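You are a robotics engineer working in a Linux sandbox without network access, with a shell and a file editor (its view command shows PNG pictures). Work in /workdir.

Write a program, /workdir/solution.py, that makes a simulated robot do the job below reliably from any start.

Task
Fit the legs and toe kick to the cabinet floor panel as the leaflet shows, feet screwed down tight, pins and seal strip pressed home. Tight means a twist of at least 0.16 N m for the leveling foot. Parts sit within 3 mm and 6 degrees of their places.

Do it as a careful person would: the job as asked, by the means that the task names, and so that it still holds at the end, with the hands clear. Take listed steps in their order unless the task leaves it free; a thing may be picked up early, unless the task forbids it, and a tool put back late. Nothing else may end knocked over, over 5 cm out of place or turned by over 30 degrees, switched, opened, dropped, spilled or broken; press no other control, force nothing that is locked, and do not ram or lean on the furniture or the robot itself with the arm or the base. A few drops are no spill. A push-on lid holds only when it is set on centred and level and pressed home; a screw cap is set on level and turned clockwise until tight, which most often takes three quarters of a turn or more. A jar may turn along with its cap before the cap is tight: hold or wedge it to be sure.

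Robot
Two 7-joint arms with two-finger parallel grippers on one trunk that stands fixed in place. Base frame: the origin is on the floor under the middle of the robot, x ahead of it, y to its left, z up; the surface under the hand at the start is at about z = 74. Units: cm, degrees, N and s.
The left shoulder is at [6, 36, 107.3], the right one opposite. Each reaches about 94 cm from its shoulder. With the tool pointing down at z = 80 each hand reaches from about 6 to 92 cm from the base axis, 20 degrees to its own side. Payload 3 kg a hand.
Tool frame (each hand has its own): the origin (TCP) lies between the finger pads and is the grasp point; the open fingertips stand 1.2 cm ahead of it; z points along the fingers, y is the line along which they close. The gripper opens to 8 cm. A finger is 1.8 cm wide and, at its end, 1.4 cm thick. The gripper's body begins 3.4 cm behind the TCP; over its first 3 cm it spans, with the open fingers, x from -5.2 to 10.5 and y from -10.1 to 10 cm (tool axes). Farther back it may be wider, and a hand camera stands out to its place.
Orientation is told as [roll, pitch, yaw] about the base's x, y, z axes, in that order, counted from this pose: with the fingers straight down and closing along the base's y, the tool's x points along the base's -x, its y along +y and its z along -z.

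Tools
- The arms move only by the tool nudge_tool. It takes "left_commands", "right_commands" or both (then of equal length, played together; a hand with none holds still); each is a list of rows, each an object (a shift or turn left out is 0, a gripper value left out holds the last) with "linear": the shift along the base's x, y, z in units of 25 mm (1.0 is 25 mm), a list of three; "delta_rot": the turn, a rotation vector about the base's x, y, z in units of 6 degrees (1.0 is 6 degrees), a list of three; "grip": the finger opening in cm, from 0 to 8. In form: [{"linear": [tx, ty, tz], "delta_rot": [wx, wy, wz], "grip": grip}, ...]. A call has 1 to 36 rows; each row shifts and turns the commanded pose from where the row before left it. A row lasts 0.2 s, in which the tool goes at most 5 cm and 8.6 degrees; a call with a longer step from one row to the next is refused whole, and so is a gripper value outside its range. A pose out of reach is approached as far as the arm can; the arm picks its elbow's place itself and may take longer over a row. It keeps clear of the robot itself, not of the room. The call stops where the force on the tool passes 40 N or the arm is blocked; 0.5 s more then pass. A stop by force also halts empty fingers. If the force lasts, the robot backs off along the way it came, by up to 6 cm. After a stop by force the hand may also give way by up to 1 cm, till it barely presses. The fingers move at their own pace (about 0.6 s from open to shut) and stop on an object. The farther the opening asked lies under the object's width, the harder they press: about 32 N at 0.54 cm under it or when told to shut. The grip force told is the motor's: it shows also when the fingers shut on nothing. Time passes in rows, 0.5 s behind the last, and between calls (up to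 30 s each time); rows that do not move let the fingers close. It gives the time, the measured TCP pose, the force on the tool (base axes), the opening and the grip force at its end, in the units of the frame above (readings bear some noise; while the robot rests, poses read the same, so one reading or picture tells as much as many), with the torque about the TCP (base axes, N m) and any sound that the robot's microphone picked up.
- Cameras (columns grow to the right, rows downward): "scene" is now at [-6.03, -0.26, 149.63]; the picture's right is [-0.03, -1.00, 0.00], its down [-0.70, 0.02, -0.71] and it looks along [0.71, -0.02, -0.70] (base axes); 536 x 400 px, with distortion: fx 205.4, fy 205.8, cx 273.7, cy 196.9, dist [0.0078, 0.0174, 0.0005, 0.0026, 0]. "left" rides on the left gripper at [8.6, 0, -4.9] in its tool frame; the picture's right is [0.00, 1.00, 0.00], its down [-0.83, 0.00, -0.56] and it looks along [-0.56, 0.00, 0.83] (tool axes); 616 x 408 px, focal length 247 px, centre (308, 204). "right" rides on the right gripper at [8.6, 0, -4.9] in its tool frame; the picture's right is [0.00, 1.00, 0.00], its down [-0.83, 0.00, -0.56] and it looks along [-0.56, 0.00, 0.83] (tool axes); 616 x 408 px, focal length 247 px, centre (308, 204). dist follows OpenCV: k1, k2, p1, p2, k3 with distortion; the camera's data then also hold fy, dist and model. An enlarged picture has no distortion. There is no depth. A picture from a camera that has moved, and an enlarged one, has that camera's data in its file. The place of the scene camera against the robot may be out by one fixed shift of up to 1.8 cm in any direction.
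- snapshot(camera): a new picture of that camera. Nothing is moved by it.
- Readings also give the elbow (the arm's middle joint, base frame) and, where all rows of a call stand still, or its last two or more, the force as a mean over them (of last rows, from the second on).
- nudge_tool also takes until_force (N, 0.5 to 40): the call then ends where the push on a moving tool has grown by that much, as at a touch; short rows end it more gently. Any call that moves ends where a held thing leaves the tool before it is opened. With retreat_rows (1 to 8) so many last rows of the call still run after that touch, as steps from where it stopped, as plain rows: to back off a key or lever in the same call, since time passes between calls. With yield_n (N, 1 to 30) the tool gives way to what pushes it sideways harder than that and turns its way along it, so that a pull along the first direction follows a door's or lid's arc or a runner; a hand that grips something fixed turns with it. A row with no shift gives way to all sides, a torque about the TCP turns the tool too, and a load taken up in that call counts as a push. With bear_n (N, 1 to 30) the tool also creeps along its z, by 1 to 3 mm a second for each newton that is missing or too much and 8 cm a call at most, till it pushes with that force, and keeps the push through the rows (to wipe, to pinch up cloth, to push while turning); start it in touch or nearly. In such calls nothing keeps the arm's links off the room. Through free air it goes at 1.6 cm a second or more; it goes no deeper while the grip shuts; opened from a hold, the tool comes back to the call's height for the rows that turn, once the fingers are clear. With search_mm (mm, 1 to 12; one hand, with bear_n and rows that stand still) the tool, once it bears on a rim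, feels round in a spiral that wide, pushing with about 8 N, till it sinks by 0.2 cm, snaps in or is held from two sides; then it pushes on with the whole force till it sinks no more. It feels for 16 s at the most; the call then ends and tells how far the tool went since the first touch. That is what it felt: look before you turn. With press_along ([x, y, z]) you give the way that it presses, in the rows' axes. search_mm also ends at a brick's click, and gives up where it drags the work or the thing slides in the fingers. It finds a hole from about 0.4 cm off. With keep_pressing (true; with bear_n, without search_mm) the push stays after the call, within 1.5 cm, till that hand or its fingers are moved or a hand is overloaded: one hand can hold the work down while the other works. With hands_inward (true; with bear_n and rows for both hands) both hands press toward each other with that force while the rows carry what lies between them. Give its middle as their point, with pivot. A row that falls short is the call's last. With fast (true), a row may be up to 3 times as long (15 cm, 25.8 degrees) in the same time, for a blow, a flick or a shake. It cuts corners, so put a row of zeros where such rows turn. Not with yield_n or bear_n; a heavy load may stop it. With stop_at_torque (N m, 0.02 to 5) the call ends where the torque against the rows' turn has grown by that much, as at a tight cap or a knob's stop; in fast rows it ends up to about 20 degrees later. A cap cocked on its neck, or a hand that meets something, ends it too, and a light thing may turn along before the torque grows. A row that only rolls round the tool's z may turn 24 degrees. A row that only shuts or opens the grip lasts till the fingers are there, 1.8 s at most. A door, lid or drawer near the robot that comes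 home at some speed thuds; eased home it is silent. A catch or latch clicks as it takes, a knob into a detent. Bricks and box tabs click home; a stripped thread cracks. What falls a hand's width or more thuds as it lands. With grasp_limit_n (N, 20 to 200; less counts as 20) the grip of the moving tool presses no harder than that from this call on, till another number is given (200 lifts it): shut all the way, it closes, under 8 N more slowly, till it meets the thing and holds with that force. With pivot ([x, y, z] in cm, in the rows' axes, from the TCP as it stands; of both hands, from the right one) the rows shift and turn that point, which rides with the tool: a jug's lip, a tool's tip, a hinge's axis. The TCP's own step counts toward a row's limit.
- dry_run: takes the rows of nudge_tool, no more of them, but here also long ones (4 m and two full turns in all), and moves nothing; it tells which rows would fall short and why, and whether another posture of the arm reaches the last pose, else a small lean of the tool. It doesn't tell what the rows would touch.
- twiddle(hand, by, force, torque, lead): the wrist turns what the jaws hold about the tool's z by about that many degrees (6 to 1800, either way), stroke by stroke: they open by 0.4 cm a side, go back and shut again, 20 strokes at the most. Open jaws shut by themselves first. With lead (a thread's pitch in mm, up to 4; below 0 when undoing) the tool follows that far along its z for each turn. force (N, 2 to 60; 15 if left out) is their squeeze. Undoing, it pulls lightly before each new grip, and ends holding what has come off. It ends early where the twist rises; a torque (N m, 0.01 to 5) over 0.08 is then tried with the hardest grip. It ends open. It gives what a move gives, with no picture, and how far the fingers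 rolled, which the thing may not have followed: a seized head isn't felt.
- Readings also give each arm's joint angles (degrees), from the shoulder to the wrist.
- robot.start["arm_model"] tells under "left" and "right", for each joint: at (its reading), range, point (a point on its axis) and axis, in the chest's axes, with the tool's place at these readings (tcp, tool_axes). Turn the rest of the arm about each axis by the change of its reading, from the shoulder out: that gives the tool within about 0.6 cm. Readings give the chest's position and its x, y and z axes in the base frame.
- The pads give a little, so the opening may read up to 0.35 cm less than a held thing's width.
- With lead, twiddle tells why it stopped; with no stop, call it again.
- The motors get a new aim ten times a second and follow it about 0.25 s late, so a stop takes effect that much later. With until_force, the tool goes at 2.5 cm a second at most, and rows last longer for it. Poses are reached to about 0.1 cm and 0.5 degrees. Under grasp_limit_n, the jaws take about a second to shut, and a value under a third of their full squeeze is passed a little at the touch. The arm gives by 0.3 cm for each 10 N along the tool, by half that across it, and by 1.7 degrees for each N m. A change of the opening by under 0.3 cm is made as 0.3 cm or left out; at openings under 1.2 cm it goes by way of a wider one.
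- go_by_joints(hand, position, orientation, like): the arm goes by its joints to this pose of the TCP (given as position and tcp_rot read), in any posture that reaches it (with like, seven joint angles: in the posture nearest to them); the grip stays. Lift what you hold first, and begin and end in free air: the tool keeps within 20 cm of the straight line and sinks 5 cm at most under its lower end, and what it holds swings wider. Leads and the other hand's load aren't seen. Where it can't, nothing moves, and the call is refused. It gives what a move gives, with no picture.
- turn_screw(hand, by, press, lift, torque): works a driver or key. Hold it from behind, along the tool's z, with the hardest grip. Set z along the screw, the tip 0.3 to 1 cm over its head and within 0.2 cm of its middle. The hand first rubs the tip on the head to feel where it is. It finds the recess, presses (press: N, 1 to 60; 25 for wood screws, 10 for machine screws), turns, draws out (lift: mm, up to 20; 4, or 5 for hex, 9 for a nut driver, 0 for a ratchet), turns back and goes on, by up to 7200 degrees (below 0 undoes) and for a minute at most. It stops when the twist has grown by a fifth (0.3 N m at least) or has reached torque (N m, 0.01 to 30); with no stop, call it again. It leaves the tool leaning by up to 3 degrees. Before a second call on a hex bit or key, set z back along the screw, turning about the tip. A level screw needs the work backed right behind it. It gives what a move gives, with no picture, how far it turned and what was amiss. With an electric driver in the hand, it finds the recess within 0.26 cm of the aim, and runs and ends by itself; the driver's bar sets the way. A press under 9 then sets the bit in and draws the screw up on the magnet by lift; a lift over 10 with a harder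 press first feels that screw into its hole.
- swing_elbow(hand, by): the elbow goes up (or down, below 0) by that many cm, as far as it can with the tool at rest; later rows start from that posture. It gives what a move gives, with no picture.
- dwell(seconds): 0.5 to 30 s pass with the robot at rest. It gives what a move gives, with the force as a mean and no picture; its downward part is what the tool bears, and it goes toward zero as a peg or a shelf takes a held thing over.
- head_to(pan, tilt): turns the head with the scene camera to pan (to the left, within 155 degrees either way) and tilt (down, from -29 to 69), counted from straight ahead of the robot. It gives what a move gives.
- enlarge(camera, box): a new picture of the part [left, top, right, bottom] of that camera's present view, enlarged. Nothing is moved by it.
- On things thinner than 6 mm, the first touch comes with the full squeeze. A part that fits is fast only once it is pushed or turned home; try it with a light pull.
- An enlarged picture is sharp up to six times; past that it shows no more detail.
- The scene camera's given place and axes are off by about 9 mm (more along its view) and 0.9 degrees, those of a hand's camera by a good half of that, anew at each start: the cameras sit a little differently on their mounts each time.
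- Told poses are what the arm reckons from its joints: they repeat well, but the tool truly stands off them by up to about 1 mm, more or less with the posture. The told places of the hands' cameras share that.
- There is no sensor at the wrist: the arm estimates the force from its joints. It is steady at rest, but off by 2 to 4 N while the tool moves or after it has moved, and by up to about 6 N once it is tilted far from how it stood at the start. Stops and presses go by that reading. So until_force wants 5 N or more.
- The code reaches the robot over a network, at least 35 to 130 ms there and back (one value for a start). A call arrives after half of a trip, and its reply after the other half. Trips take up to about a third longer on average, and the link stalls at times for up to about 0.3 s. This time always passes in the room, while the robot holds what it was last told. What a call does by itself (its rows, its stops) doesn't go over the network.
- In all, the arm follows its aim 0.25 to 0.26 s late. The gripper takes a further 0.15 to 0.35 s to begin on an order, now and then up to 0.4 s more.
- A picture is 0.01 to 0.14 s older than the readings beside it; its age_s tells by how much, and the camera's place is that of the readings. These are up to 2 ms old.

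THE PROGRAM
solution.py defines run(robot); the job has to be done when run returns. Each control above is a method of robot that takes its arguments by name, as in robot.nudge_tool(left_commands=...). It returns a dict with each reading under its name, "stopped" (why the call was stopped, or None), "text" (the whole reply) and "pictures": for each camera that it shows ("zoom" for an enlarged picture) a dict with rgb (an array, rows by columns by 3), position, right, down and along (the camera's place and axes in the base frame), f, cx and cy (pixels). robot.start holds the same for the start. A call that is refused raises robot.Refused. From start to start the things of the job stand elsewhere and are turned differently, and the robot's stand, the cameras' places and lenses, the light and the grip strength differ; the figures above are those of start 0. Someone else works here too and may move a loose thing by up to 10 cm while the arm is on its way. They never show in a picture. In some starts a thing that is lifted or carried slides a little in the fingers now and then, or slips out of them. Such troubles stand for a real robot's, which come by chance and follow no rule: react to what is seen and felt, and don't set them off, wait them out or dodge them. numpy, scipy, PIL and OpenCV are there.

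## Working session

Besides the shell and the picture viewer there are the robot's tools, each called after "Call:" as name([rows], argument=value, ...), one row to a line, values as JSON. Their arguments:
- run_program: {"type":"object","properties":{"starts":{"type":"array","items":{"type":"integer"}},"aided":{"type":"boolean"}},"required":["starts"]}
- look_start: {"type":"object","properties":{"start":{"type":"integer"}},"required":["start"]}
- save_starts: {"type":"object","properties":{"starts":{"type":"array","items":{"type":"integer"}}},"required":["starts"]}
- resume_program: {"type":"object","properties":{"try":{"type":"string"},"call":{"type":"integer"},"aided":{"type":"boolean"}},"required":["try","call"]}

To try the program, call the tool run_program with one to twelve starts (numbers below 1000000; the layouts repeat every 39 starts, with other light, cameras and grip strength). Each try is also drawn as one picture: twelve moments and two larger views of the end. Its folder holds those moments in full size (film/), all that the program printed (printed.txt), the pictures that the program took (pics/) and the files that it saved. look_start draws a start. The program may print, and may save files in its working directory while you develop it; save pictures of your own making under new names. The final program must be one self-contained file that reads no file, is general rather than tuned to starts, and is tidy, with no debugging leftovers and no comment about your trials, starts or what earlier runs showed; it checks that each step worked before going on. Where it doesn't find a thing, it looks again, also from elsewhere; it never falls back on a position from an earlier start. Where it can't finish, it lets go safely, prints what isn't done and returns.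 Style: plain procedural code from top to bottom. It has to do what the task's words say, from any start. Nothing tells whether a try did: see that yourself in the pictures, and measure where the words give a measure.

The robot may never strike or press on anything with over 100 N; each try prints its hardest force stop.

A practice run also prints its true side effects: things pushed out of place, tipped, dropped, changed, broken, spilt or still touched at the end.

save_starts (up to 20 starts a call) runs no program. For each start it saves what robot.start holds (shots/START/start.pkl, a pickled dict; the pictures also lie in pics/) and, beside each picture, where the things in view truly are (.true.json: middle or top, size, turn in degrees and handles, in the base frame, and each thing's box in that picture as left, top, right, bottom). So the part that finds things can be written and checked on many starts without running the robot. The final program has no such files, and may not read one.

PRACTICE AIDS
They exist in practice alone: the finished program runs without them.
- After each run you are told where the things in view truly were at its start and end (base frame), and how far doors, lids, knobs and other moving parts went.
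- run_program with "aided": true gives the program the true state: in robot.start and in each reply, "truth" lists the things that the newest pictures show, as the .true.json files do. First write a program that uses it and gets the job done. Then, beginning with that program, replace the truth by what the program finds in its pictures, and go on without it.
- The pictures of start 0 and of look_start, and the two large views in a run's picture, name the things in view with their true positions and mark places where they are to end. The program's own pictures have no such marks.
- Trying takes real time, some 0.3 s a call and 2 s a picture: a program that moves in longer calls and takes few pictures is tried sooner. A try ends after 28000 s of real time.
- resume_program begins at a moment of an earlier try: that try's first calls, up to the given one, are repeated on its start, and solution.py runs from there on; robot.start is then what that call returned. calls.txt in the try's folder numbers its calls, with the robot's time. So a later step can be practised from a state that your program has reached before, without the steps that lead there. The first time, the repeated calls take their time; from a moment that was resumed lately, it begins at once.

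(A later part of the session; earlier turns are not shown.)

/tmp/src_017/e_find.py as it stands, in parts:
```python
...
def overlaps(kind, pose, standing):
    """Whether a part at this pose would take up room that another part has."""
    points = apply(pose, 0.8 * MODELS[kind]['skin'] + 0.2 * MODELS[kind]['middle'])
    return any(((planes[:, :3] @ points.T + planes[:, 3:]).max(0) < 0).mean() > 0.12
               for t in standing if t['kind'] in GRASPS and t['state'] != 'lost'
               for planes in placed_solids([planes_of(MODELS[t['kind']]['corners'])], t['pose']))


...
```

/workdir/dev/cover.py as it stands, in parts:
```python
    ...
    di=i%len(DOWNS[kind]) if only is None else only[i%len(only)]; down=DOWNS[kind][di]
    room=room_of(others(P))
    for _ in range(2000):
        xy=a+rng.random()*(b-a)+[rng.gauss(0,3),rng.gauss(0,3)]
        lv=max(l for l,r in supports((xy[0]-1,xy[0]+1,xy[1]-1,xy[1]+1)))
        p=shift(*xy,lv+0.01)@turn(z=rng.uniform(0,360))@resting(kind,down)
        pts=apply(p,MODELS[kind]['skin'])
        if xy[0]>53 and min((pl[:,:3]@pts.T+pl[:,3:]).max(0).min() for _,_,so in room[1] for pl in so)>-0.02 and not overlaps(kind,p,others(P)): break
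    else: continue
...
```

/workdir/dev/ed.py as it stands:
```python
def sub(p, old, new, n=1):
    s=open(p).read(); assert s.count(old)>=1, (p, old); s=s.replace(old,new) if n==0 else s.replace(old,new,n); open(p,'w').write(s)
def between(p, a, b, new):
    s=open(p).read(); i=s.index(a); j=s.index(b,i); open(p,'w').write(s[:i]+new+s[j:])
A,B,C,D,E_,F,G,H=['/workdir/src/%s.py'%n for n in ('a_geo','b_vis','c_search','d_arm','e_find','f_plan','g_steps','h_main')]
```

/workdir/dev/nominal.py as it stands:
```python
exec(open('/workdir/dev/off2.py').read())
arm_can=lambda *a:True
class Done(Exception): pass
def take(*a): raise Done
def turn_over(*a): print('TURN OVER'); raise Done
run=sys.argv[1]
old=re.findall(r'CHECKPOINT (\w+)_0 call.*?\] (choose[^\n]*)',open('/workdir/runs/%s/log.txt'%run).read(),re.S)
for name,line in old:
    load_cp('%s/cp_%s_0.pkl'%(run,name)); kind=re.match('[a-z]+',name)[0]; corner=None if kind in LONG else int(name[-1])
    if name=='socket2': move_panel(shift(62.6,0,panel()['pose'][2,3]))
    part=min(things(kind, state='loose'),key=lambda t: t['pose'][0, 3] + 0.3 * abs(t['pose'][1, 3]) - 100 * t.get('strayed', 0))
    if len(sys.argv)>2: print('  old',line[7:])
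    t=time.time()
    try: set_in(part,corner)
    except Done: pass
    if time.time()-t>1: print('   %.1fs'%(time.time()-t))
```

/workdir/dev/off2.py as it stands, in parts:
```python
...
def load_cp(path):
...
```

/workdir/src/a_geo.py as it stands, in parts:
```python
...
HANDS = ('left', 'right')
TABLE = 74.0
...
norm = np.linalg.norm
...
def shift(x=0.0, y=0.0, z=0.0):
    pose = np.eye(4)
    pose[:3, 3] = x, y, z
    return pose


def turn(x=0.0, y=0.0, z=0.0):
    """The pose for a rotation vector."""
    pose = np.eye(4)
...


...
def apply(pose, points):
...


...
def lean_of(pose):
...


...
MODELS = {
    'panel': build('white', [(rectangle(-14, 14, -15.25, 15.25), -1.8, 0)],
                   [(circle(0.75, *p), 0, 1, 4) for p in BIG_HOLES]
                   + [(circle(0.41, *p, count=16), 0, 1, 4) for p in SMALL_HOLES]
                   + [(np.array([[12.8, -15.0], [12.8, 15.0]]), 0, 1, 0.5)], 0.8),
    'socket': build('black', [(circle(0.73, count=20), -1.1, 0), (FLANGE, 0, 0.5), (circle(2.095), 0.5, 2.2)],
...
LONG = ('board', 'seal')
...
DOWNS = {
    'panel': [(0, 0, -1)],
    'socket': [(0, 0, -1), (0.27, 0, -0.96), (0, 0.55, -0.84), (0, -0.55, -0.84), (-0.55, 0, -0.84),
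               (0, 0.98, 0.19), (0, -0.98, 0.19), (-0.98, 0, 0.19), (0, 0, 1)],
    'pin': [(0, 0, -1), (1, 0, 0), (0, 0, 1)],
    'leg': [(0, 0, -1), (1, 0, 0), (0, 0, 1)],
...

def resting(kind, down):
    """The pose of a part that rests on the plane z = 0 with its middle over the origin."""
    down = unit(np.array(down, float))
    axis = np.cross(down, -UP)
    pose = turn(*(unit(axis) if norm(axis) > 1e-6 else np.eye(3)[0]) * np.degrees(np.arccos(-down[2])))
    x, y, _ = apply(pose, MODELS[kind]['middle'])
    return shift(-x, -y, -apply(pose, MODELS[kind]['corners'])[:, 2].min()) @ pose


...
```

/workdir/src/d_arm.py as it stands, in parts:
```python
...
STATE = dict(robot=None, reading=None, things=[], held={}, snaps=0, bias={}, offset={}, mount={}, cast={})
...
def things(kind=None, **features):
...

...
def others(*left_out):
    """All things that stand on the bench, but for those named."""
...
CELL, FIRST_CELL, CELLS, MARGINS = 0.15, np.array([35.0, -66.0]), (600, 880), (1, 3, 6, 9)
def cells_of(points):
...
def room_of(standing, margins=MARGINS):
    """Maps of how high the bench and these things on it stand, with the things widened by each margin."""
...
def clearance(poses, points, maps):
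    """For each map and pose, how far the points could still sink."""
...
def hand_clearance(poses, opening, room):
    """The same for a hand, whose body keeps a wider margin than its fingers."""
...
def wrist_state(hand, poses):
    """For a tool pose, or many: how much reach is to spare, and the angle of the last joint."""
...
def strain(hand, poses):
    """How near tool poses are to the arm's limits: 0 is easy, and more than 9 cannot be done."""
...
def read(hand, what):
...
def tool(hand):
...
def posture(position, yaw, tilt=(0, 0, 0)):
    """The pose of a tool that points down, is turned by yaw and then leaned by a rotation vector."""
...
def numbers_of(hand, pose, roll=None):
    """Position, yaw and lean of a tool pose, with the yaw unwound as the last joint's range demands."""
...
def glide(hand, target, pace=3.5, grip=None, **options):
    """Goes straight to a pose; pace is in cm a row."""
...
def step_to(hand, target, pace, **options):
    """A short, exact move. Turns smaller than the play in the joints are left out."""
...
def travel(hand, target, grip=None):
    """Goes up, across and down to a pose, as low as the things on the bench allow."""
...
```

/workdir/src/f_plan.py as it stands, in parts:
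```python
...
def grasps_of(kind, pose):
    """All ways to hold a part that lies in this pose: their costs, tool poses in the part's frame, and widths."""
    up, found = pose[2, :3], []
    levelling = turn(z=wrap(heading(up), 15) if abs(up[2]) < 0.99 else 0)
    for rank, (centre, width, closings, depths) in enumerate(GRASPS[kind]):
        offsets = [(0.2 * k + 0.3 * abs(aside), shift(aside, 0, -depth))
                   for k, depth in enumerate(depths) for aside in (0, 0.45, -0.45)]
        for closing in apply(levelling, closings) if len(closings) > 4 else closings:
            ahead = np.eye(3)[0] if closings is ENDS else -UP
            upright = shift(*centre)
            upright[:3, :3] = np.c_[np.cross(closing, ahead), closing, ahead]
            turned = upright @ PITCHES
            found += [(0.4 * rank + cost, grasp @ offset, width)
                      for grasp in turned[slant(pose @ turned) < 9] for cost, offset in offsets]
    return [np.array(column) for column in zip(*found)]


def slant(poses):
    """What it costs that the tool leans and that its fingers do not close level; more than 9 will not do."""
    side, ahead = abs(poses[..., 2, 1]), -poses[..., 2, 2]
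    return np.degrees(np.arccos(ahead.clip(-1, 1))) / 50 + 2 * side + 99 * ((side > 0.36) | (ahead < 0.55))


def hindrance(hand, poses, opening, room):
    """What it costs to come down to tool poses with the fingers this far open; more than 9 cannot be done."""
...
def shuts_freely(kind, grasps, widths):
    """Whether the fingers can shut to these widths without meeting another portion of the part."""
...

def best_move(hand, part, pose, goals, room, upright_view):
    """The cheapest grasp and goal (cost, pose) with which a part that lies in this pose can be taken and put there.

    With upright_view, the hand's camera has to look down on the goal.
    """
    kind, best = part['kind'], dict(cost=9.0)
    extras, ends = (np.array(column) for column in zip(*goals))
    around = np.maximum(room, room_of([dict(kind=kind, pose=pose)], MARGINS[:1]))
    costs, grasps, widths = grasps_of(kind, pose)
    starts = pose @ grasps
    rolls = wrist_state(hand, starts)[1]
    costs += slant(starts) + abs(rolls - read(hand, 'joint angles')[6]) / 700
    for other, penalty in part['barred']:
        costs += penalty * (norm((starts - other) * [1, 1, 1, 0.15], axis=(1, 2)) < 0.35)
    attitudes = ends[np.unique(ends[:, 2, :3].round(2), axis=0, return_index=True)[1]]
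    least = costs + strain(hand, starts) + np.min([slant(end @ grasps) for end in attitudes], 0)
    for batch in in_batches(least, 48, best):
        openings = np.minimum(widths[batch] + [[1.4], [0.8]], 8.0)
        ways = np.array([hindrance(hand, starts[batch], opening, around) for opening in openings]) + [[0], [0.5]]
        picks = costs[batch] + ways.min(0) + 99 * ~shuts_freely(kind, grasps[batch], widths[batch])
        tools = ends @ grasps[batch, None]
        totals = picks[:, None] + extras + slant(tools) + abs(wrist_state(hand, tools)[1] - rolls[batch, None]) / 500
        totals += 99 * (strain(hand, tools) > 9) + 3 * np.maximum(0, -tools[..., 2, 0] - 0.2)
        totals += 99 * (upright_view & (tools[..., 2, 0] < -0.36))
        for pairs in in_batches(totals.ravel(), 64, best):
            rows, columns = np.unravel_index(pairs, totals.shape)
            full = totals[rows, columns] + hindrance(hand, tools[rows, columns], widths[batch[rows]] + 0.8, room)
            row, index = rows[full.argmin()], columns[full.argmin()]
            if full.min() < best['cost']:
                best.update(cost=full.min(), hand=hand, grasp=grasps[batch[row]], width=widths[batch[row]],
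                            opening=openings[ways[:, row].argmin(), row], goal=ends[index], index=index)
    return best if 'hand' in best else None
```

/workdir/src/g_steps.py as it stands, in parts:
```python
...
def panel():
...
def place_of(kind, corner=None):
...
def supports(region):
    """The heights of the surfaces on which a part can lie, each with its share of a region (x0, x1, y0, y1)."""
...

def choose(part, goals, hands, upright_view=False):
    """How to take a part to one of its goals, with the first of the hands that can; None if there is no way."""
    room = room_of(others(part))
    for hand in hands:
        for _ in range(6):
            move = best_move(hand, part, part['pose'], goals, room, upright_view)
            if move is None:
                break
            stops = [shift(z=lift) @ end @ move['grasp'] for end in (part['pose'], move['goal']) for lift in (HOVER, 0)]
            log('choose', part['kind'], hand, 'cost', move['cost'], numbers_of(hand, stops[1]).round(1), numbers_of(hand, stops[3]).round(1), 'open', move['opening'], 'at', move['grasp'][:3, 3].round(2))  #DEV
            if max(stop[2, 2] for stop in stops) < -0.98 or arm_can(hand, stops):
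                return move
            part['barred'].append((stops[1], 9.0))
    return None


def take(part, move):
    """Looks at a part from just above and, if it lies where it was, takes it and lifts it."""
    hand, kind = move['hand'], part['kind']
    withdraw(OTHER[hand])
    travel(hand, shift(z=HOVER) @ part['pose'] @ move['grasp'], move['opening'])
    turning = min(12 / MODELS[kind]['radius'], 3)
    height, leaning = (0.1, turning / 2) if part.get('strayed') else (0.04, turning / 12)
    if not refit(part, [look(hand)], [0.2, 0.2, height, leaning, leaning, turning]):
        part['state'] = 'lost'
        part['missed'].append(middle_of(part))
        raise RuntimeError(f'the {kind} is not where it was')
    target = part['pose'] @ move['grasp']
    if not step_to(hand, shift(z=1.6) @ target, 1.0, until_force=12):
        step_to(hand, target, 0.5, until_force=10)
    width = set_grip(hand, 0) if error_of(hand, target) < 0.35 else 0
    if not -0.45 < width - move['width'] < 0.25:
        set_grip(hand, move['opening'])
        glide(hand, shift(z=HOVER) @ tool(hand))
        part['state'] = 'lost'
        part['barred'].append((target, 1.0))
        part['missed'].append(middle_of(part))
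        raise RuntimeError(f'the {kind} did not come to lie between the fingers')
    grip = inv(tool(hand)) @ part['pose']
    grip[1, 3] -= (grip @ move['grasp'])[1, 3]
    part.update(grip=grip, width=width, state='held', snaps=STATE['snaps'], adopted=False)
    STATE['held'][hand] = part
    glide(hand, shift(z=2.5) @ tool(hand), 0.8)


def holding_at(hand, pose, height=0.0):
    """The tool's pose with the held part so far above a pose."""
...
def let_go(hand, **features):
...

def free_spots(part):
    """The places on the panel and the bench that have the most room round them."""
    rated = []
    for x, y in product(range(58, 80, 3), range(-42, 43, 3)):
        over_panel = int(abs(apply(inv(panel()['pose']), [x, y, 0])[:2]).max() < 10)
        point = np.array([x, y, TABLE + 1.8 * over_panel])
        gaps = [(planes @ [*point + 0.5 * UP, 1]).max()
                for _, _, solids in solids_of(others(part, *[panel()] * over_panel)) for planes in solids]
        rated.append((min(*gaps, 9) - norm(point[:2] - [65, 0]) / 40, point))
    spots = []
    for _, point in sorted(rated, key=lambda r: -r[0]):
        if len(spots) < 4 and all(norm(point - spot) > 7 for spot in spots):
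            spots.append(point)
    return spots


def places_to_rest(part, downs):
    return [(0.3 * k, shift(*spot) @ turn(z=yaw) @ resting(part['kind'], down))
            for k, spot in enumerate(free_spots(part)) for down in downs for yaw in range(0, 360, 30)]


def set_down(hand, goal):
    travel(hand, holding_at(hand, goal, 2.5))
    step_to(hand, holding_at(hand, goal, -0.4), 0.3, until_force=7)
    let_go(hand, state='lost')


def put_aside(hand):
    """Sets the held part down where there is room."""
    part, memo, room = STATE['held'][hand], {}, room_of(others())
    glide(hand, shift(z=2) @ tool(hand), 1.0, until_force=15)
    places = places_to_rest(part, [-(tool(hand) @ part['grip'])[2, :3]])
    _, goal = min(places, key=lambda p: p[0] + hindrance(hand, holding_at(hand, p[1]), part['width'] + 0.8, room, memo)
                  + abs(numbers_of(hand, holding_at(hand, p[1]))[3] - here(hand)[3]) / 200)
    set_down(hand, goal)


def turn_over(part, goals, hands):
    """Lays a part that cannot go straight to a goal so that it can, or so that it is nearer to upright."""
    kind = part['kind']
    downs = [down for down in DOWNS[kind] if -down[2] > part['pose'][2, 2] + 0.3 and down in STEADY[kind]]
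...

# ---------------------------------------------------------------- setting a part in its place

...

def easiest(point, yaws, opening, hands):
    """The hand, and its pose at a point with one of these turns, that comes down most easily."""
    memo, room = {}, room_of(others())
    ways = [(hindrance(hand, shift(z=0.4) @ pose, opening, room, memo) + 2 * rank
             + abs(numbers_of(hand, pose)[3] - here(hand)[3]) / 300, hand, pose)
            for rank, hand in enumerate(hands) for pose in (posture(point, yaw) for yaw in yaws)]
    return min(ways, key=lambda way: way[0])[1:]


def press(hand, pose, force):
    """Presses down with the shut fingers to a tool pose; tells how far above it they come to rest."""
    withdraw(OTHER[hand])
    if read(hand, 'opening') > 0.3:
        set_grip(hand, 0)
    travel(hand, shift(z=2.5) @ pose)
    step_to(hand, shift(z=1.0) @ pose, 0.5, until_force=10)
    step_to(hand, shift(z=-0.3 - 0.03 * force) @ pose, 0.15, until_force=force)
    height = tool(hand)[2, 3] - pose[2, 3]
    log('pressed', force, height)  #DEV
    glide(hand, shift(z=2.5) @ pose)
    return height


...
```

```bash
cd /workdir && cat > /tmp/e.py <<'E'
exec(open('/workdir/dev/ed.py').read())
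sub(F,"0.2 * k + 0.3 * abs(aside)","0.2 * k + abs(aside)")
sub(F,"""    return np.degrees(np.arccos(ahead.clip(-1, 1))) / 50 + 2 * side + 99 * ((side > 0.36) | (ahead < 0.55))""",
"""    lean = np.degrees(np.arccos(ahead.clip(-1, 1)))
    return lean / 50 + 0.08 * (lean > 3) + 2 * side + 99 * ((side > 0.36) | (lean > 56))""")
between(F,"def best_move(","    kind, best =",'''def best_move(hand, part, pose, goals, room):
    """The cheapest grasp and goal (cost, pose) with which a part that lies in this pose can be taken and put there."""
''')
sub(F,"""        totals += 99 * (strain(hand, tools) > 9) + 3 * np.maximum(0, -tools[..., 2, 0] - 0.2)
        totals += 99 * (upright_view & (tools[..., 2, 0] < -0.36))
""","""        totals += 99 * (strain(hand, tools) > 9) + 3 * np.maximum(0, -tools[..., 2, 0] - 0.42)
""")
sub(G,"def choose(part, goals, hands, upright_view=False):","def choose(part, goals, hands):")
sub(G,"goals, room, upright_view)","goals, room)")
between(G,"def free_spots(","# ---------------------------------------------------------------- setting a part",'''def free_spots(part):
    """The places on the panel and the bench that have the most room round them."""
    heights, rated = room_of(others(part), MARGINS[:1])[0], []
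    for level in (TABLE, panel()['pose'][2, 3]):
        space = CELL * cv2.distanceTransform((abs(heights - level) < 0.25).astype(np.uint8), cv2.DIST_L2, 5)
        for point in np.mgrid[59:80:1.5, -45:46:1.5, level:level + 1].reshape(3, -1).T:
            rated.append((min(space[cells_of(point)], 8) - norm(point[:2] - [65, 0]) / 40, point))
    spots = []
    for _, point in sorted(rated, key=lambda r: -r[0]):
        if len(spots) < 4 and all(norm(point - spot) > 6 for spot in spots):
            spots.append(point)
    return spots


def places_to_rest(part, downs):
    """Free places (cost, pose) for a part that is to lie in one of these ways; the more upright the better."""
    poses = [resting(part['kind'], down) for down in downs]
    return [(0.2 * k + lean_of(pose) / 25, shift(*spot) @ turn(z=yaw) @ pose)
            for k, spot in enumerate(free_spots(part)) for pose in poses for yaw in range(0, 360, 30)]


def set_down(hand, goal):
    travel(hand, holding_at(hand, goal, 2.5))
    step_to(hand, holding_at(hand, goal, -0.4), 0.3, until_force=7)
    let_go(hand, state='lost')


def put_aside(hand):
    """Sets the held part down where there is room; a long one goes back to where it was taken."""
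    part = STATE['held'][hand]
    glide(hand, shift(z=2) @ tool(hand), 1.0, until_force=15)
    if part['kind'] in LONG:
        return set_down(hand, part['origin'])
    costs, goals = zip(*places_to_rest(part, [-(tool(hand) @ part['grip'])[2, :3]]))
    tools = np.array([holding_at(hand, goal) for goal in goals])
    swings = abs(wrist_state(hand, tools)[1] - read(hand, 'joint angles')[6]) / 200
    set_down(hand, goals[np.argmin(costs + swings + hindrance(hand, tools, part['width'] + 0.8, room_of(others())))])


def turn_over(part, goals, hands):
    """Lays a part that cannot go straight to a goal so that it can, or so that it is nearer to upright."""
    kind, room = part['kind'], room_of(others(part))
    downs = [down for down in DOWNS[kind] if -down[2] > part['pose'][2, 2] + 0.2 and (kind, down[2]) != ('pin', -1)]
    places, moves = places_to_rest(part, [*downs, -part['pose'][2, :3]]), []
    while len(moves) < 8 and kind not in LONG:
        move = choose(part, places, hands)
        if move is None:
            break
        moves.append(move)
        if any(best_move(hand, part, move['goal'], goals, room) for hand in hands):
            moves = [move]
            break
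        places = [(cost, pose) for cost, pose in places if norm(pose - move['goal']) > 1.2]
    if not moves:
        raise RuntimeError(f'the {kind} lies where no hand can take it')
    take(part, moves[0])
    set_down(moves[0]['hand'], moves[0]['goal'])


''')
sub(G,"part.update(grip=grip, width=width, state='held',","part.update(grip=grip, width=width, origin=part['pose'], state='held',")
between(G,"def easiest(","def press(",'''def easiest(point, yaws, opening, hands):
    """The hand, and its pose at a point with one of these turns, that comes down most easily."""
    poses, room = np.array([posture(point, yaw) for yaw in yaws]), room_of(others())
    costs = np.array([hindrance(hand, shift(z=0.4) @ poses, opening, room) + 2 * rank
                      + abs(wrist_state(hand, poses)[1] - read(hand, 'joint angles')[6]) / 300
                      for rank, hand in enumerate(hands)])
    row, column = np.unravel_index(costs.argmin(), costs.shape)
    return hands[row], poses[column]


''')
s=open('/workdir/dev/cover.py').read()
s=s.replace("    room=room_of(others(P))\n","    H=room_of(others(P),(0,))[0]\n")
s=s.replace("lv=max(l for l,r in supports((xy[0]-1,xy[0]+1,xy[1]-1,xy[1]+1)))","lv=float(H[cells_of(xy)])")
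s=s.replace("""        pts=apply(p,MODELS[kind]['skin'])
        if xy[0]>53 and min((pl[:,:3]@pts.T+pl[:,3:]).max(0).min() for _,_,so in room[1] for pl in so)>-0.02 and not overlaps(kind,p,others(P)): break""","""        if xy[0]>53 and lv<76.7 and abs(clearance(p,MODELS[kind]['skin'],H))<0.1: break""")
open('/workdir/dev/cover.py','w').write(s)
E
python3 /tmp/e.py; python3 dev/nominal.py 017_start13 | cut -c1-170;  (timeout 500 python3 dev/cover.py socket 54 > /tmp/c1.txt 2>&1 &) ; timeout 250 python3 dev/cover.py pin 30; timeout 250 python3 dev/cover.py leg 30; cat /tmp/c1.txt
```

```text
[0 0] choose socket left cost 0.02 [ 57.8  26.8  78.6 -11.1   0.   -0.    0. ] [ 59.8  12.   77.8 -16.1   0.   -0.    0. ] open 5.55 at [0. 0. 2.]
[0 0] choose socket left cost 0.37 [57.  38.3 78.6 63.7  0.  -0.   0. ] [  59.4  -10.4   77.7 -121.3    0.    -0.     0. ] open 5.55 at [0. 0. 2.]
[0 0] choose socket left cost 0.023 [ 65.7  27.4  78.6 -11.3   0.   -0.    0. ] [ 69.9  11.2  77.8 -15.    0.   -0.    0. ] open 5.55 at [0. 0. 2.]
[0 0] choose socket left cost 0.754 [65.  38.8 78.6 78.8  0.  -0.   0. ] [  69.8  -11.4   77.8 -106.     0.    -0.     0. ] open 5.55 at [0. 0. 2.]
[0 0] choose pin left cost 0.555 [73.  23.8 78.  -0.   0.  -0.   0. ] [ 53.1   7.6  78.1 -90.8   0.   -0.    0. ] open 2.9 at [0.  0.  1.4]
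[0 0] choose pin left cost 0.452 [ 72.6  29.3  78.  -30.2   0.   -0.    0. ] [ 52.9  -7.6  78.1 -75.9   0.   -0.    0. ] open 2.9 at [0.  0.  1.4]
[0 0] choose pin left cost 0.478 [ 72.3  34.8  78.  -46.3   0.   -0.    0. ] [ 70.2   7.4  78.1 -76.2   0.   -0.    0. ] open 2.9 at [0.  0.  1.4]
[0 0] choose pin left cost 0.464 [ 71.9  40.3  78.  -30.4   0.   -0.    0. ] [ 69.9  -7.9  78.1 -76.1   0.   -0.    0. ] open 2.9 at [0.  0.  1.4]
[0 0] choose leg left cost 0.253 [82.7 21.5 80.2 -5.3  0.  -0.   0. ] [ 69.8 -11.4  82.5  -1.2   0.   -0.    0. ] open 4.6 at [0.  0.  6.2]
[0 0] choose leg left cost 0.016 [ 80.3  30.1  80.2 -10.7   0.   -0.    0. ] [ 70.3  10.9  82.4 -31.2   0.   -0.    0. ] open 4.6 at [0.  0.  6.2]
[0 0] choose leg left cost 0.654 [87.2 34.5 80.2 -7.6 -1.3 -9.9  0. ] [ 52.9 -11.1  82.4 -91.1 -10.    0.2   0. ] open 4.6 at [0.  0.  6.2]
[0 0] choose leg left cost 0.773 [ 88.7  41.6  80.2  -1.5  -0.4 -15.    0. ] [ 53.3  11.2  82.4 -31.1  -7.8 -12.8   0. ] open 4.6 at [0.  0.  6.2]
[0 0] choose clip right cost 0.679 [ 77.6 -39.6  75.7 147.7   0.   -0.    0. ] [ 70.1  10.9  80.4 149.4   0.   -0.    0. ] open 5.7 at [0.   0.   1.65]
[0 0] choose clip right cost 1.345 [ 86.8 -34.1  75.4  -1.7  -0.1  -5.    0. ] [ 69.9 -11.6  80.7  -0.4  -0.   -5.    0. ] open 5.7 at [-0.07  0.    1.45]
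[0 0] choose foot right cost 0.155 [ 58.7 -33.8  78.1  47.    0.   -0.    0. ] [70.1 10.8 84.9 74.3  0.  -0.   0. ] open 6.15 at [0.   0.   1.45]
[0 0] choose foot right cost 0.015 [ 58.3 -42.   78.1  -2.7   0.   -0.    0. ] [ 69.9 -11.6  84.9  29.4   0.   -0.    0. ] open 6.15 at [0.   0.   1.45]
[0 0] choose foot right cost 0.005 [ 67.1 -34.2  78.1   2.9   0.   -0.    0. ] [53.  11.  85.  44.3  0.  -0.   0. ] open 6.15 at [0.   0.   1.45]
[0 0] choose foot right cost 0.011 [ 66.8 -42.3  78.1  -1.8   0.   -0.    0. ] [ 53.  -11.4  85.   29.5   0.   -0.    0. ] open 6.15 at [0.   0.   1.45]
[0 0] choose board right cost 0.452 [ 70.  -20.8  82.  181.3   0.   -0.    0. ] [74.1 -0.4 83.1 89.3  0.  -0.   0. ] open 3.0 at [0.  0.  7.4]
[0 0] choose seal right cost 1.365 [ 67.8 -26.5  76.   -2.    0.   -0.    0. ] [74.3 -3.5 85.1 89.2  0.  -0.   0. ] open 3.5 at [0.   3.   1.95]
2 pin0_0 (0, 0, 1) [63.3 23.1] 76.5999984741211 yaw -151 loop ['l 7.2 t0>0 lean 180', 'l 7.2 t0>0 lean 180', 'l 7.2 t0>0 lean 180', 'l 7.2 t0>0 lean 180', 'l 7.2 t0>0 lean 180', 'l 7.2 t0>0 lean 180'] 79s
5 pin3_0 (0, 0, 1) [74.9  0.3] 75.76189422607422 yaw -28 loop ['l 7.2 t0>0 lean 180', 'l 7.2 t0>0 lean 180', 'l 7.2 t0>0 lean 180', 'l 7.2 t0>0 lean 180', 'l 7.2 t0>0 lean 180', 'l 7.2 t0>0 lean 180'] 79s
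7 pin3_0 (1, 0, 0) [76.7 22.4] 74.0 yaw 34 FAIL [] 1s
8 pin0_0 (0, 0, 1) [57.1 12. ] 75.77709197998047 yaw 31 loop ['l 7.6 t0>0 lean 180', 'l 7.2 t0>0 lean 180', 'l 7.2 t0>0 lean 180', 'l 7.2 t0>0 lean 180', 'l 7.2 t0>0 lean 180', 'l 7.2 t0>0 lean 180'] 81s
23 leg1_0 (0, 0, 1) [84.7 41.7] 74.0 yaw 129 loop ['l 8.1 t0>0 lean 180', 'l 8.0 t0>0 lean 180', 'l 8.0 t0>0 lean 180', 'l 8.0 t0>0 lean 180', 'l 8.0 t0>0 lean 180', 'l 8.0 t0>0 lean 180'] 146s
5 socket3_0 (0, 0.98, 0.19) [73.5 -3.1] 75.77311706542969 yaw -28 loop ['l 3.6 t16>52 lean 33', 'l 1.7 t2>2 lean 33', 'l 1.7 t2>2 lean 33', 'l 1.7 t2>2 lean 33', 'l 1.7 t2>2 lean 33', 'l 1.7 t2>2 lean 33'] 63s
11 socket3_0 (0, 0.55, -0.84) [59.6 29.2] 76.5999984741211 yaw -132 loop ['l 1.7 t2>2 lean 33', 'l 1.6 t2>2 lean 33', 'l 1.6 t2>2 lean 33', 'l 1.6 t2>2 lean 33', 'l 1.6 t2>2 lean 33', 'l 1.6 t2>2 lean 33'] 58s
12 socket3_0 (0, -0.55, -0.84) [67.4  3.9] 75.77311706542969 yaw 4 loop ['l 1.7 t2>2 lean 33', 'l 1.7 t2>2 lean 33', 'l 1.7 t2>2 lean 33', 'l 1.7 t2>2 lean 33', 'l 1.7 t2>2 lean 33', 'l 1.7 t2>2 lean 33'] 64s
14 socket1_0 (0, 0.98, 0.19) [57.9 28.2] 76.5999984741211 yaw -123 loop ['l 4.6 t1>1 lean 101', 'l 4.6 t1>1 lean 101', 'l 4.6 t1>1 lean 101', 'l 4.6 t1>1 lean 101', 'l 4.6 t1>1 lean 101', 'l 4.6 t1>1 lean 101'] 14s
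23 socket3_0 (0, 0.98, 0.19) [64.5 38.9] 76.5999984741211 yaw 129 loop ['l 4.5 t26>48 lean 33', 'l 1.7 t2>2 lean 33', 'l 1.7 t2>2 lean 33', 'l 1.7 t2>2 lean 33', 'l 1.7 t2>2 lean 33', 'l 1.7 t2>2 lean 33'] 55s
38 socket3_0 (0, 0.55, -0.84) [71.   2.3] 75.77311706542969 yaw 167 loop ['l 1.7 t2>2 lean 33', 'l 1.7 t2>2 lean 33', 'l 1.7 t2>2 lean 33', 'l 1.7 t2>2 lean 33', 'l 1.7 t2>2 lean 33', 'l 1.7 t2>2 lean 33'] 66s
41 socket3_0 (0, 0.98, 0.19) [65.6  2.8] 75.77311706542969 yaw -97 loop ['l 3.8 t16>52 lean 33', 'l 1.6 t2>2 lean 33', 'l 1.6 t2>2 lean 33', 'l 1.6 t2>2 lean 33', 'l 1.6 t2>2 lean 33', 'l 1.6 t2>2 lean 33'] 75s
```

```bash
cd /workdir && cat > /tmp/t.py <<'E'
exec(open('/workdir/dev/off2.py').read())
load_cp('017_start0/cp_socket3_0.pkl'); P=things('socket',state='loose')[0]; room=room_of(others(P))
goal=place_of('socket',3)
for down in [(0,0.55,-0.84),(0,-0.55,-0.84)]:
  pose=shift(64,0,75.8)@turn(z=30)@resting('socket',down)
  around = np.maximum(room, room_of([dict(kind='socket', pose=pose)], MARGINS[:1]))
  costs,grasps,widths=grasps_of('socket',pose)
  for hand in HANDS:
    st=pose@grasps; tl=goal@grasps
    a=hindrance(hand,st,widths+1.4,around)<9; b=shuts_freely('socket',grasps,widths); c=slant(tl)<9; d=strain(hand,tl)<9; e=hindrance(hand,tl,widths+.8,room)<9
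    print(hand,len(a),a.sum(),b.sum(),(a&b).sum(),(a&b&c).sum(),(a&b&c&d).sum(),(a&b&c&e).sum(), (b&c&e).sum())
    k=np.flatnonzero(b&c&e)
    print(hand_clearance(st[k[:8]],widths[k[:8]]+1.4,around)[0], [numbers_of(hand,t).round(0) for t in tl[k[:3]]])
    print(best_move(hand,P,pose,[(0,goal)],room))
E
python3 /tmp/t.py 2>&1 | cut -c1-250 | head -60
```

```text
left 1944 304 936 304 268 73 0 0
[] []
None
right 1944 505 936 505 399 311 0 0
[] []
None
left 1944 303 936 303 258 257 0 9
[0.079 0.144 0.098 0.398 0.212 0.036 0.442 0.202] [array([  70.,  -11.,   78., -210.,  -20.,  -35.,    0.]), array([  70.,  -11.,   78., -210.,  -23.,  -39.,    0.]), array([  70.,  -11.,   78., -210.,  -23.,  -39.,    0.])]
None
right 1944 555 936 555 469 460 6 9
[0.079 0.144 0.098 0.398 0.212 0.036 0.442 0.202] [array([ 70., -11.,  78., 150., -20., -35.,   0.]), array([ 70., -11.,  78., 150., -23., -39.,   0.]), array([ 70., -11.,  78., 150., -23., -39.,   0.])]
{'cost': np.float64(3.397012667741906), 'hand': 'right', 'grasp': array([[-0.287, -0.866, -0.41 ,  0.035],
       [-0.497,  0.5  , -0.709,  0.06 ],
       [ 0.819,  0.   , -0.574,  2.198],
       [ 0.   ,  0.   ,  0.   ,  1.   ]]), 'width': np.float64(4.15), 'opening': np.float64(5.550000000000001), 'goal': array([[  0.002,  -1.   ,   0.   ,  70.045],
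       [  1.   ,   0.002,   0.   , -11.291],
       [  0.   ,   0.   ,   1.   ,  75.79 ],
       [  0.   ,   0.   ,   0.   ,   1.   ]]), 'index': np.int64(0)}
```

```bash
cd /workdir && cat > /tmp/e.py <<'E'
exec(open('/workdir/dev/ed.py').read())
sub(F,"(side > 0.36)","(side > 0.58)")
between(G,"def turn_over(","# ---------------------------------------------------------------- setting a part",'''def first_move(part, places, goals, hands):
    """A move to one of the places, if possible one from which the part can go on to a goal."""
    room, first = room_of(others(part)), None
    for _ in range(6):
        move = choose(part, places, hands) if places else None
        if move is None:
            break
        if any(best_move(hand, part, move['goal'], goals, room) for hand in hands):
            return move
        first = first or move
        places = [(cost, pose) for cost, pose in places if norm(pose - move['goal']) > 1.2]
    return first


def turn_over(part, goals, hands):
    """Lays a part that cannot go straight to a goal nearer to upright, or else where there is more room."""
    kind, up = part['kind'], part['pose'][2, :3]
    better = places_to_rest(part, [down for down in SET_DOWN.get(kind, []) if -down[2] > up[2] + 0.1])
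    move = first_move(part, better, goals, hands)
    if move is None and kind not in LONG:
        move = first_move(part, places_to_rest(part, [-up]), goals + better, hands)
    if move is None:
        raise RuntimeError(f'the {kind} lies where no hand can take it')
    take(part, move)
    set_down(move['hand'], move['goal'])


''')
sub(A,"""def resting(kind, down):""","""# The ways in which a part may be set down on its way to upright; from some of them it topples further.
SET_DOWN = dict(socket=DOWNS['socket'], pin=[(1, 0, 0), (0.87, 0, 0.5)], leg=[*DOWNS['leg'], (0.87, 0, 0.5)],
                clip=DOWNS['clip'], foot=DOWNS['foot'])


def resting(kind, down):""")
sub(A,"}\n\n\n# The ways in which","}\n\n# The ways in which")
E
python3 /tmp/e.py;  (timeout 560 python3 dev/cover.py socket 72 > /tmp/c1.txt 2>&1;  timeout 200 python3 dev/cover.py foot 40 >> /tmp/c1.txt 2>&1 ) & timeout 180 python3 dev/cover.py pin 45; timeout 180 python3 dev/cover.py leg 45;  timeout 180 python3 dev/cover.py clip 40; cat /tmp/c1.txt
```

```text
7 pin3_0 (1, 0, 0) [76.7 22.4] 74.0 yaw 34 FAIL [] 1s
11 pin3_0 (0, 0, 1) [72.2 17. ] 74.0 yaw -71 loop ['l 7.7 t0>0 lean 180', 'l 7.2 t0>0 lean 180', 'l 7.2 t0>0 lean 180', 'l 7.2 t0>0 lean 180', 'l 7.2 t0>0 lean 180', 'l 7.2 t0>0 lean 180'] 108s
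leg (0, 0, -1) [0, 0, 0, 0, 0, 0, 0, 0, 0, 0, 0, 0, 0, 0, 0]
leg t [0, 0, 3, 0, 1, 4, 0, 1, 1, 0, 0, 6, 0, 0, 5, 0, 1, 5, 0, 0, 6, 0, 1, 6, 0, 1, 8, 0, 0, 8, 0, 1, 6, 0, 1, 4, 0, 2, 5, 0, 0, 4, 0, 0, 7]
leg (1, 0, 0) [0, 1, 1, 0, 0, 1, 0, 1, 1, 0, 1, 1, 2, 0, 0]
leg (0, 0, 1) [2, 1, 1, 2, 2, 1, 2, 3, 2, 2, 2, 2, 1, 2, 2]
2 clip2_0 (0.35, 0.94, 0) [ 78.3 -33.3] 74.0 yaw -139 FAIL [] 0s
3 clip2_0 (0.35, -0.94, 0) [ 70.6 -19.1] 74.60002136230469 yaw 44 FAIL [] 0s
4 clip2_0 (-0.39, 0, 0.92) [74.   0.3] 75.73139953613281 yaw -68 loop ['r 6.5 t2>2 lean 157', 'r 6.4 t2>2 lean 157', 'r 6.4 t2>2 lean 157', 'r 6.4 t2>2 lean 157', 'r 6.4 t2>2 lean 157', 'r 6.4 t2>2 lean 157'] 21s
6 clip2_0 (1, 0, 0) [ 77.6 -14.8] 74.0 yaw -99 FAIL [] 1s
7 clip3_0 (0.35, 0.94, 0) [ 85.1 -27. ] 75.20001983642578 yaw 13 FAIL [] 0s
8 clip2_0 (0.35, -0.94, 0) [ 85.2 -23. ] 74.0 yaw -109 FAIL [] 0s
9 clip3_0 (-0.39, 0, 0.92) [ 91.5 -37.8] 74.0 yaw -157 loop ['r 8.1 t27>27 lean 157', 'r 6.4 t2>2 lean 157', 'r 6.4 t2>2 lean 157', 'r 6.4 t2>2 lean 157', 'r 6.4 t2>2 lean 157', 'r 6.4 t2>2 lean 157'] 19s
10 clip2_0 (0, 0, -1) [ 82.4 -12.1] 74.0 yaw 177 FAIL [] 1s
11 clip3_0 (1, 0, 0) [ 78.3 -15. ] 74.0 yaw -82 FAIL [] 1s
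12 clip3_0 (0.35, 0.94, 0) [ 89.2 -28.1] 74.0 yaw 124 FAIL [] 0s
13 clip3_0 (0.35, -0.94, 0) [ 84.7 -27.2] 75.20001983642578 yaw -75 loop ['r 7.2 t21>21 lean 90', 'r 6.6 t20>20 lean 90', 'r 6.6 t20>20 lean 90', 'r 6.6 t20>20 lean 90', 'r 6.6 t20>20 lean 90', 'r 6.6 t20>20 lean 90'] 4s
14 clip2_0 (-0.39, 0, 0.92) [75.6 -9.4] 75.77950286865234 yaw -140 loop ['r 7.5 t13>13 lean 157', 'r 6.4 t2>2 lean 157', 'r 6.4 t2>2 lean 157', 'r 6.4 t2>2 lean 157', 'r 6.4 t2>2 lean 157', 'r 6.4 t2>2 lean 157'] 17s
16 clip3_0 (1, 0, 0) [ 78.2 -14.6] 74.0 yaw -80 FAIL [] 1s
17 clip3_0 (0.35, 0.94, 0) [ 74.4 -13.7] 75.73114776611328 yaw 94 FAIL [] 0s
18 clip2_0 (0.35, -0.94, 0) [71.  -2.1] 75.77950286865234 yaw -163 loop ['r 8.7 t20>20 lean 90', 'r 6.6 t20>20 lean 90', 'r 6.6 t20>20 lean 90', 'r 6.6 t20>20 lean 90', 'r 6.6 t20>20 lean 90', 'r 6.6 t20>20 lean 90'] 7s
19 clip2_0 (-0.39, 0, 0.92) [65.  -4.1] 75.77950286865234 yaw -76 loop ['r 7.1 t13>13 lean 157', 'r 6.4 t2>2 lean 157', 'r 6.4 t2>2 lean 157', 'r 6.4 t2>2 lean 157', 'r 6.4 t2>2 lean 157', 'r 6.4 t2>2 lean 157'] 23s
21 clip2_0 (1, 0, 0) [ 77.7 -12.8] 74.0 yaw 97 FAIL [] 1s
22 clip2_0 (0.35, 0.94, 0) [ 78.1 -31.8] 74.0 yaw 23 FAIL [] 0s
23 clip3_0 (0.35, -0.94, 0) [ 85.1 -36.8] 74.0 yaw 149 loop ['r 6.7 t20>20 lean 90', 'r 6.6 t20>20 lean 90', 'r 6.6 t20>20 lean 90', 'r 6.6 t20>20 lean 90', 'r 6.6 t20>20 lean 90', 'r 6.6 t20>20 lean 90'] 6s
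24 clip3_0 (-0.39, 0, 0.92) [ 83.7 -32.2] 74.0 yaw 65 loop ['r 6.5 t2>2 lean 157', 'r 6.4 t2>2 lean 157', 'r 6.4 t2>2 lean 157', 'r 6.4 t2>2 lean 157', 'r 6.4 t2>2 lean 157', 'r 6.4 t2>2 lean 157'] 22s
26 clip2_0 (1, 0, 0) [ 70.5 -15.4] 75.77950286865234 yaw -12 FAIL [] 1s
27 clip3_0 (0.35, 0.94, 0) [ 78.8 -30.3] 74.0 yaw 168 FAIL [] 0s
28 clip2_0 (0.35, -0.94, 0) [71.8  2.3] 75.77950286865234 yaw 79 FAIL [] 0s
29 clip2_0 (-0.39, 0, 0.92) [76. -8.] 75.73139953613281 yaw 154 loop ['r 7.4 t3>3 lean 157', 'r 6.4 t2>2 lean 157', 'r 6.4 t2>2 lean 157', 'r 6.4 t2>2 lean 157', 'r 6.4 t2>2 lean 157', 'r 6.4 t2>2 lean 157'] 23s
32 clip2_0 (0.35, 0.94, 0) [75.2 -2.7] 75.77950286865234 yaw -164 loop ['r 6.7 t20>20 lean 90', 'r 6.7 t20>20 lean 90', 'r 6.7 t20>20 lean 90', 'r 6.7 t20>20 lean 90', 'r 6.7 t20>20 lean 90', 'r 6.7 t20>20 lean 90'] 8s
33 clip2_0 (0.35, -0.94, 0) [72.6 -2.2] 75.77950286865234 yaw 13 FAIL [] 0s
60 socket3_0 (0, -0.98, 0.19) [70.9 18.1] 74.0 yaw -51 FAIL [] 3s
socket (0, 0, -1) [0, 0, 0, 0, 0, 0, 0, 0]
socket t [1, 0, 1, 1, 0, 19, 2, 1, 5, 0, 0, 2, 1, 0, 1, 1, 1, 4, 0, 0, 1, 0, 0, 3, 1, 1, 7, 1, 0, 0, 1, 0, 2, 1, 1, 8, 1, 0, 1, 0, 0, 2, 1, 0, 6, 0, 0, 1, 1, 0, 13, 2, 1, 5, 0, 0, 1, 1, 0, 2, 3, 0, 7, 0, 0, 4, 1, 0, 3, 1, 0, 6]
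socket (0.27, 0, -0.96) [0, 0, 0, 0, 0, 0, 0, 0]
socket (0, 0.55, -0.84) [0, 1, 0, 0, 0, 0, 0, 1]
socket (0, -0.55, -0.84) [0, 0, 0, 0, 0, 0, 0, 0]
socket (-0.55, 0, -0.84) [0, 0, 0, 0, 0, 0, 0, 0]
socket (0, 0.98, 0.19) [2, 1, 1, 1, 1, 2, 1, 1]
socket (0, -0.98, 0.19) [1, 1, 1, 1, 1, 1, 'FAIL', 1]
socket (-0.98, 0, 0.19) [1, 1, 1, 1, 0, 1, 1, 0]
socket (0, 0, 1) [2, 2, 2, 2, 2, 2, 2, 2]
5 foot0_0 (0.82, 0, -0.57) [58.6 -9.6] 75.84601593017578 yaw -94 FAIL [] 3s
6 foot0_0 (1, 0, 0) [ 60.5 -17.3] 74.0 yaw -121 FAIL [] 2s
9 foot1_0 (0.82, 0, -0.57) [ 58.8 -27.1] 75.20001983642578 yaw -29 FAIL [] 3s
33 foot0_0 (0.82, 0, -0.57) [ 59.3 -11.4] 75.69564056396484 yaw -125 FAIL [] 4s
35 foot0_0 (0, 0, 1) [ 58.7 -14. ] 75.84601593017578 yaw -16 FAIL [] 3s
foot (0, 0, -1) [0, 0, 0, 0, 0, 0, 0, 0, 0, 0]
foot t [0, 0, 0, 1, 0, 3, 2, 1, 0, 3, 4, 1, 1, 0, 0, 1, 0, 0, 0, 4, 0, 0, 0, 1, 0, 0, 0, 10, 0, 1, 0, 17, 0, 4, 1, 3, 1, 0, 1, 1]
foot (0.82, 0, -0.57) [0, 'FAIL', 'FAIL', 0, 0, 0, 0, 0, 'FAIL', 0]
foot (1, 0, 0) [0, 'FAIL', 1, 0, 0, 0, 0, 0, 1, 1]
foot (0, 0, 1) [1, 1, 1, 1, 2, 1, 2, 2, 'FAIL', 1]
```

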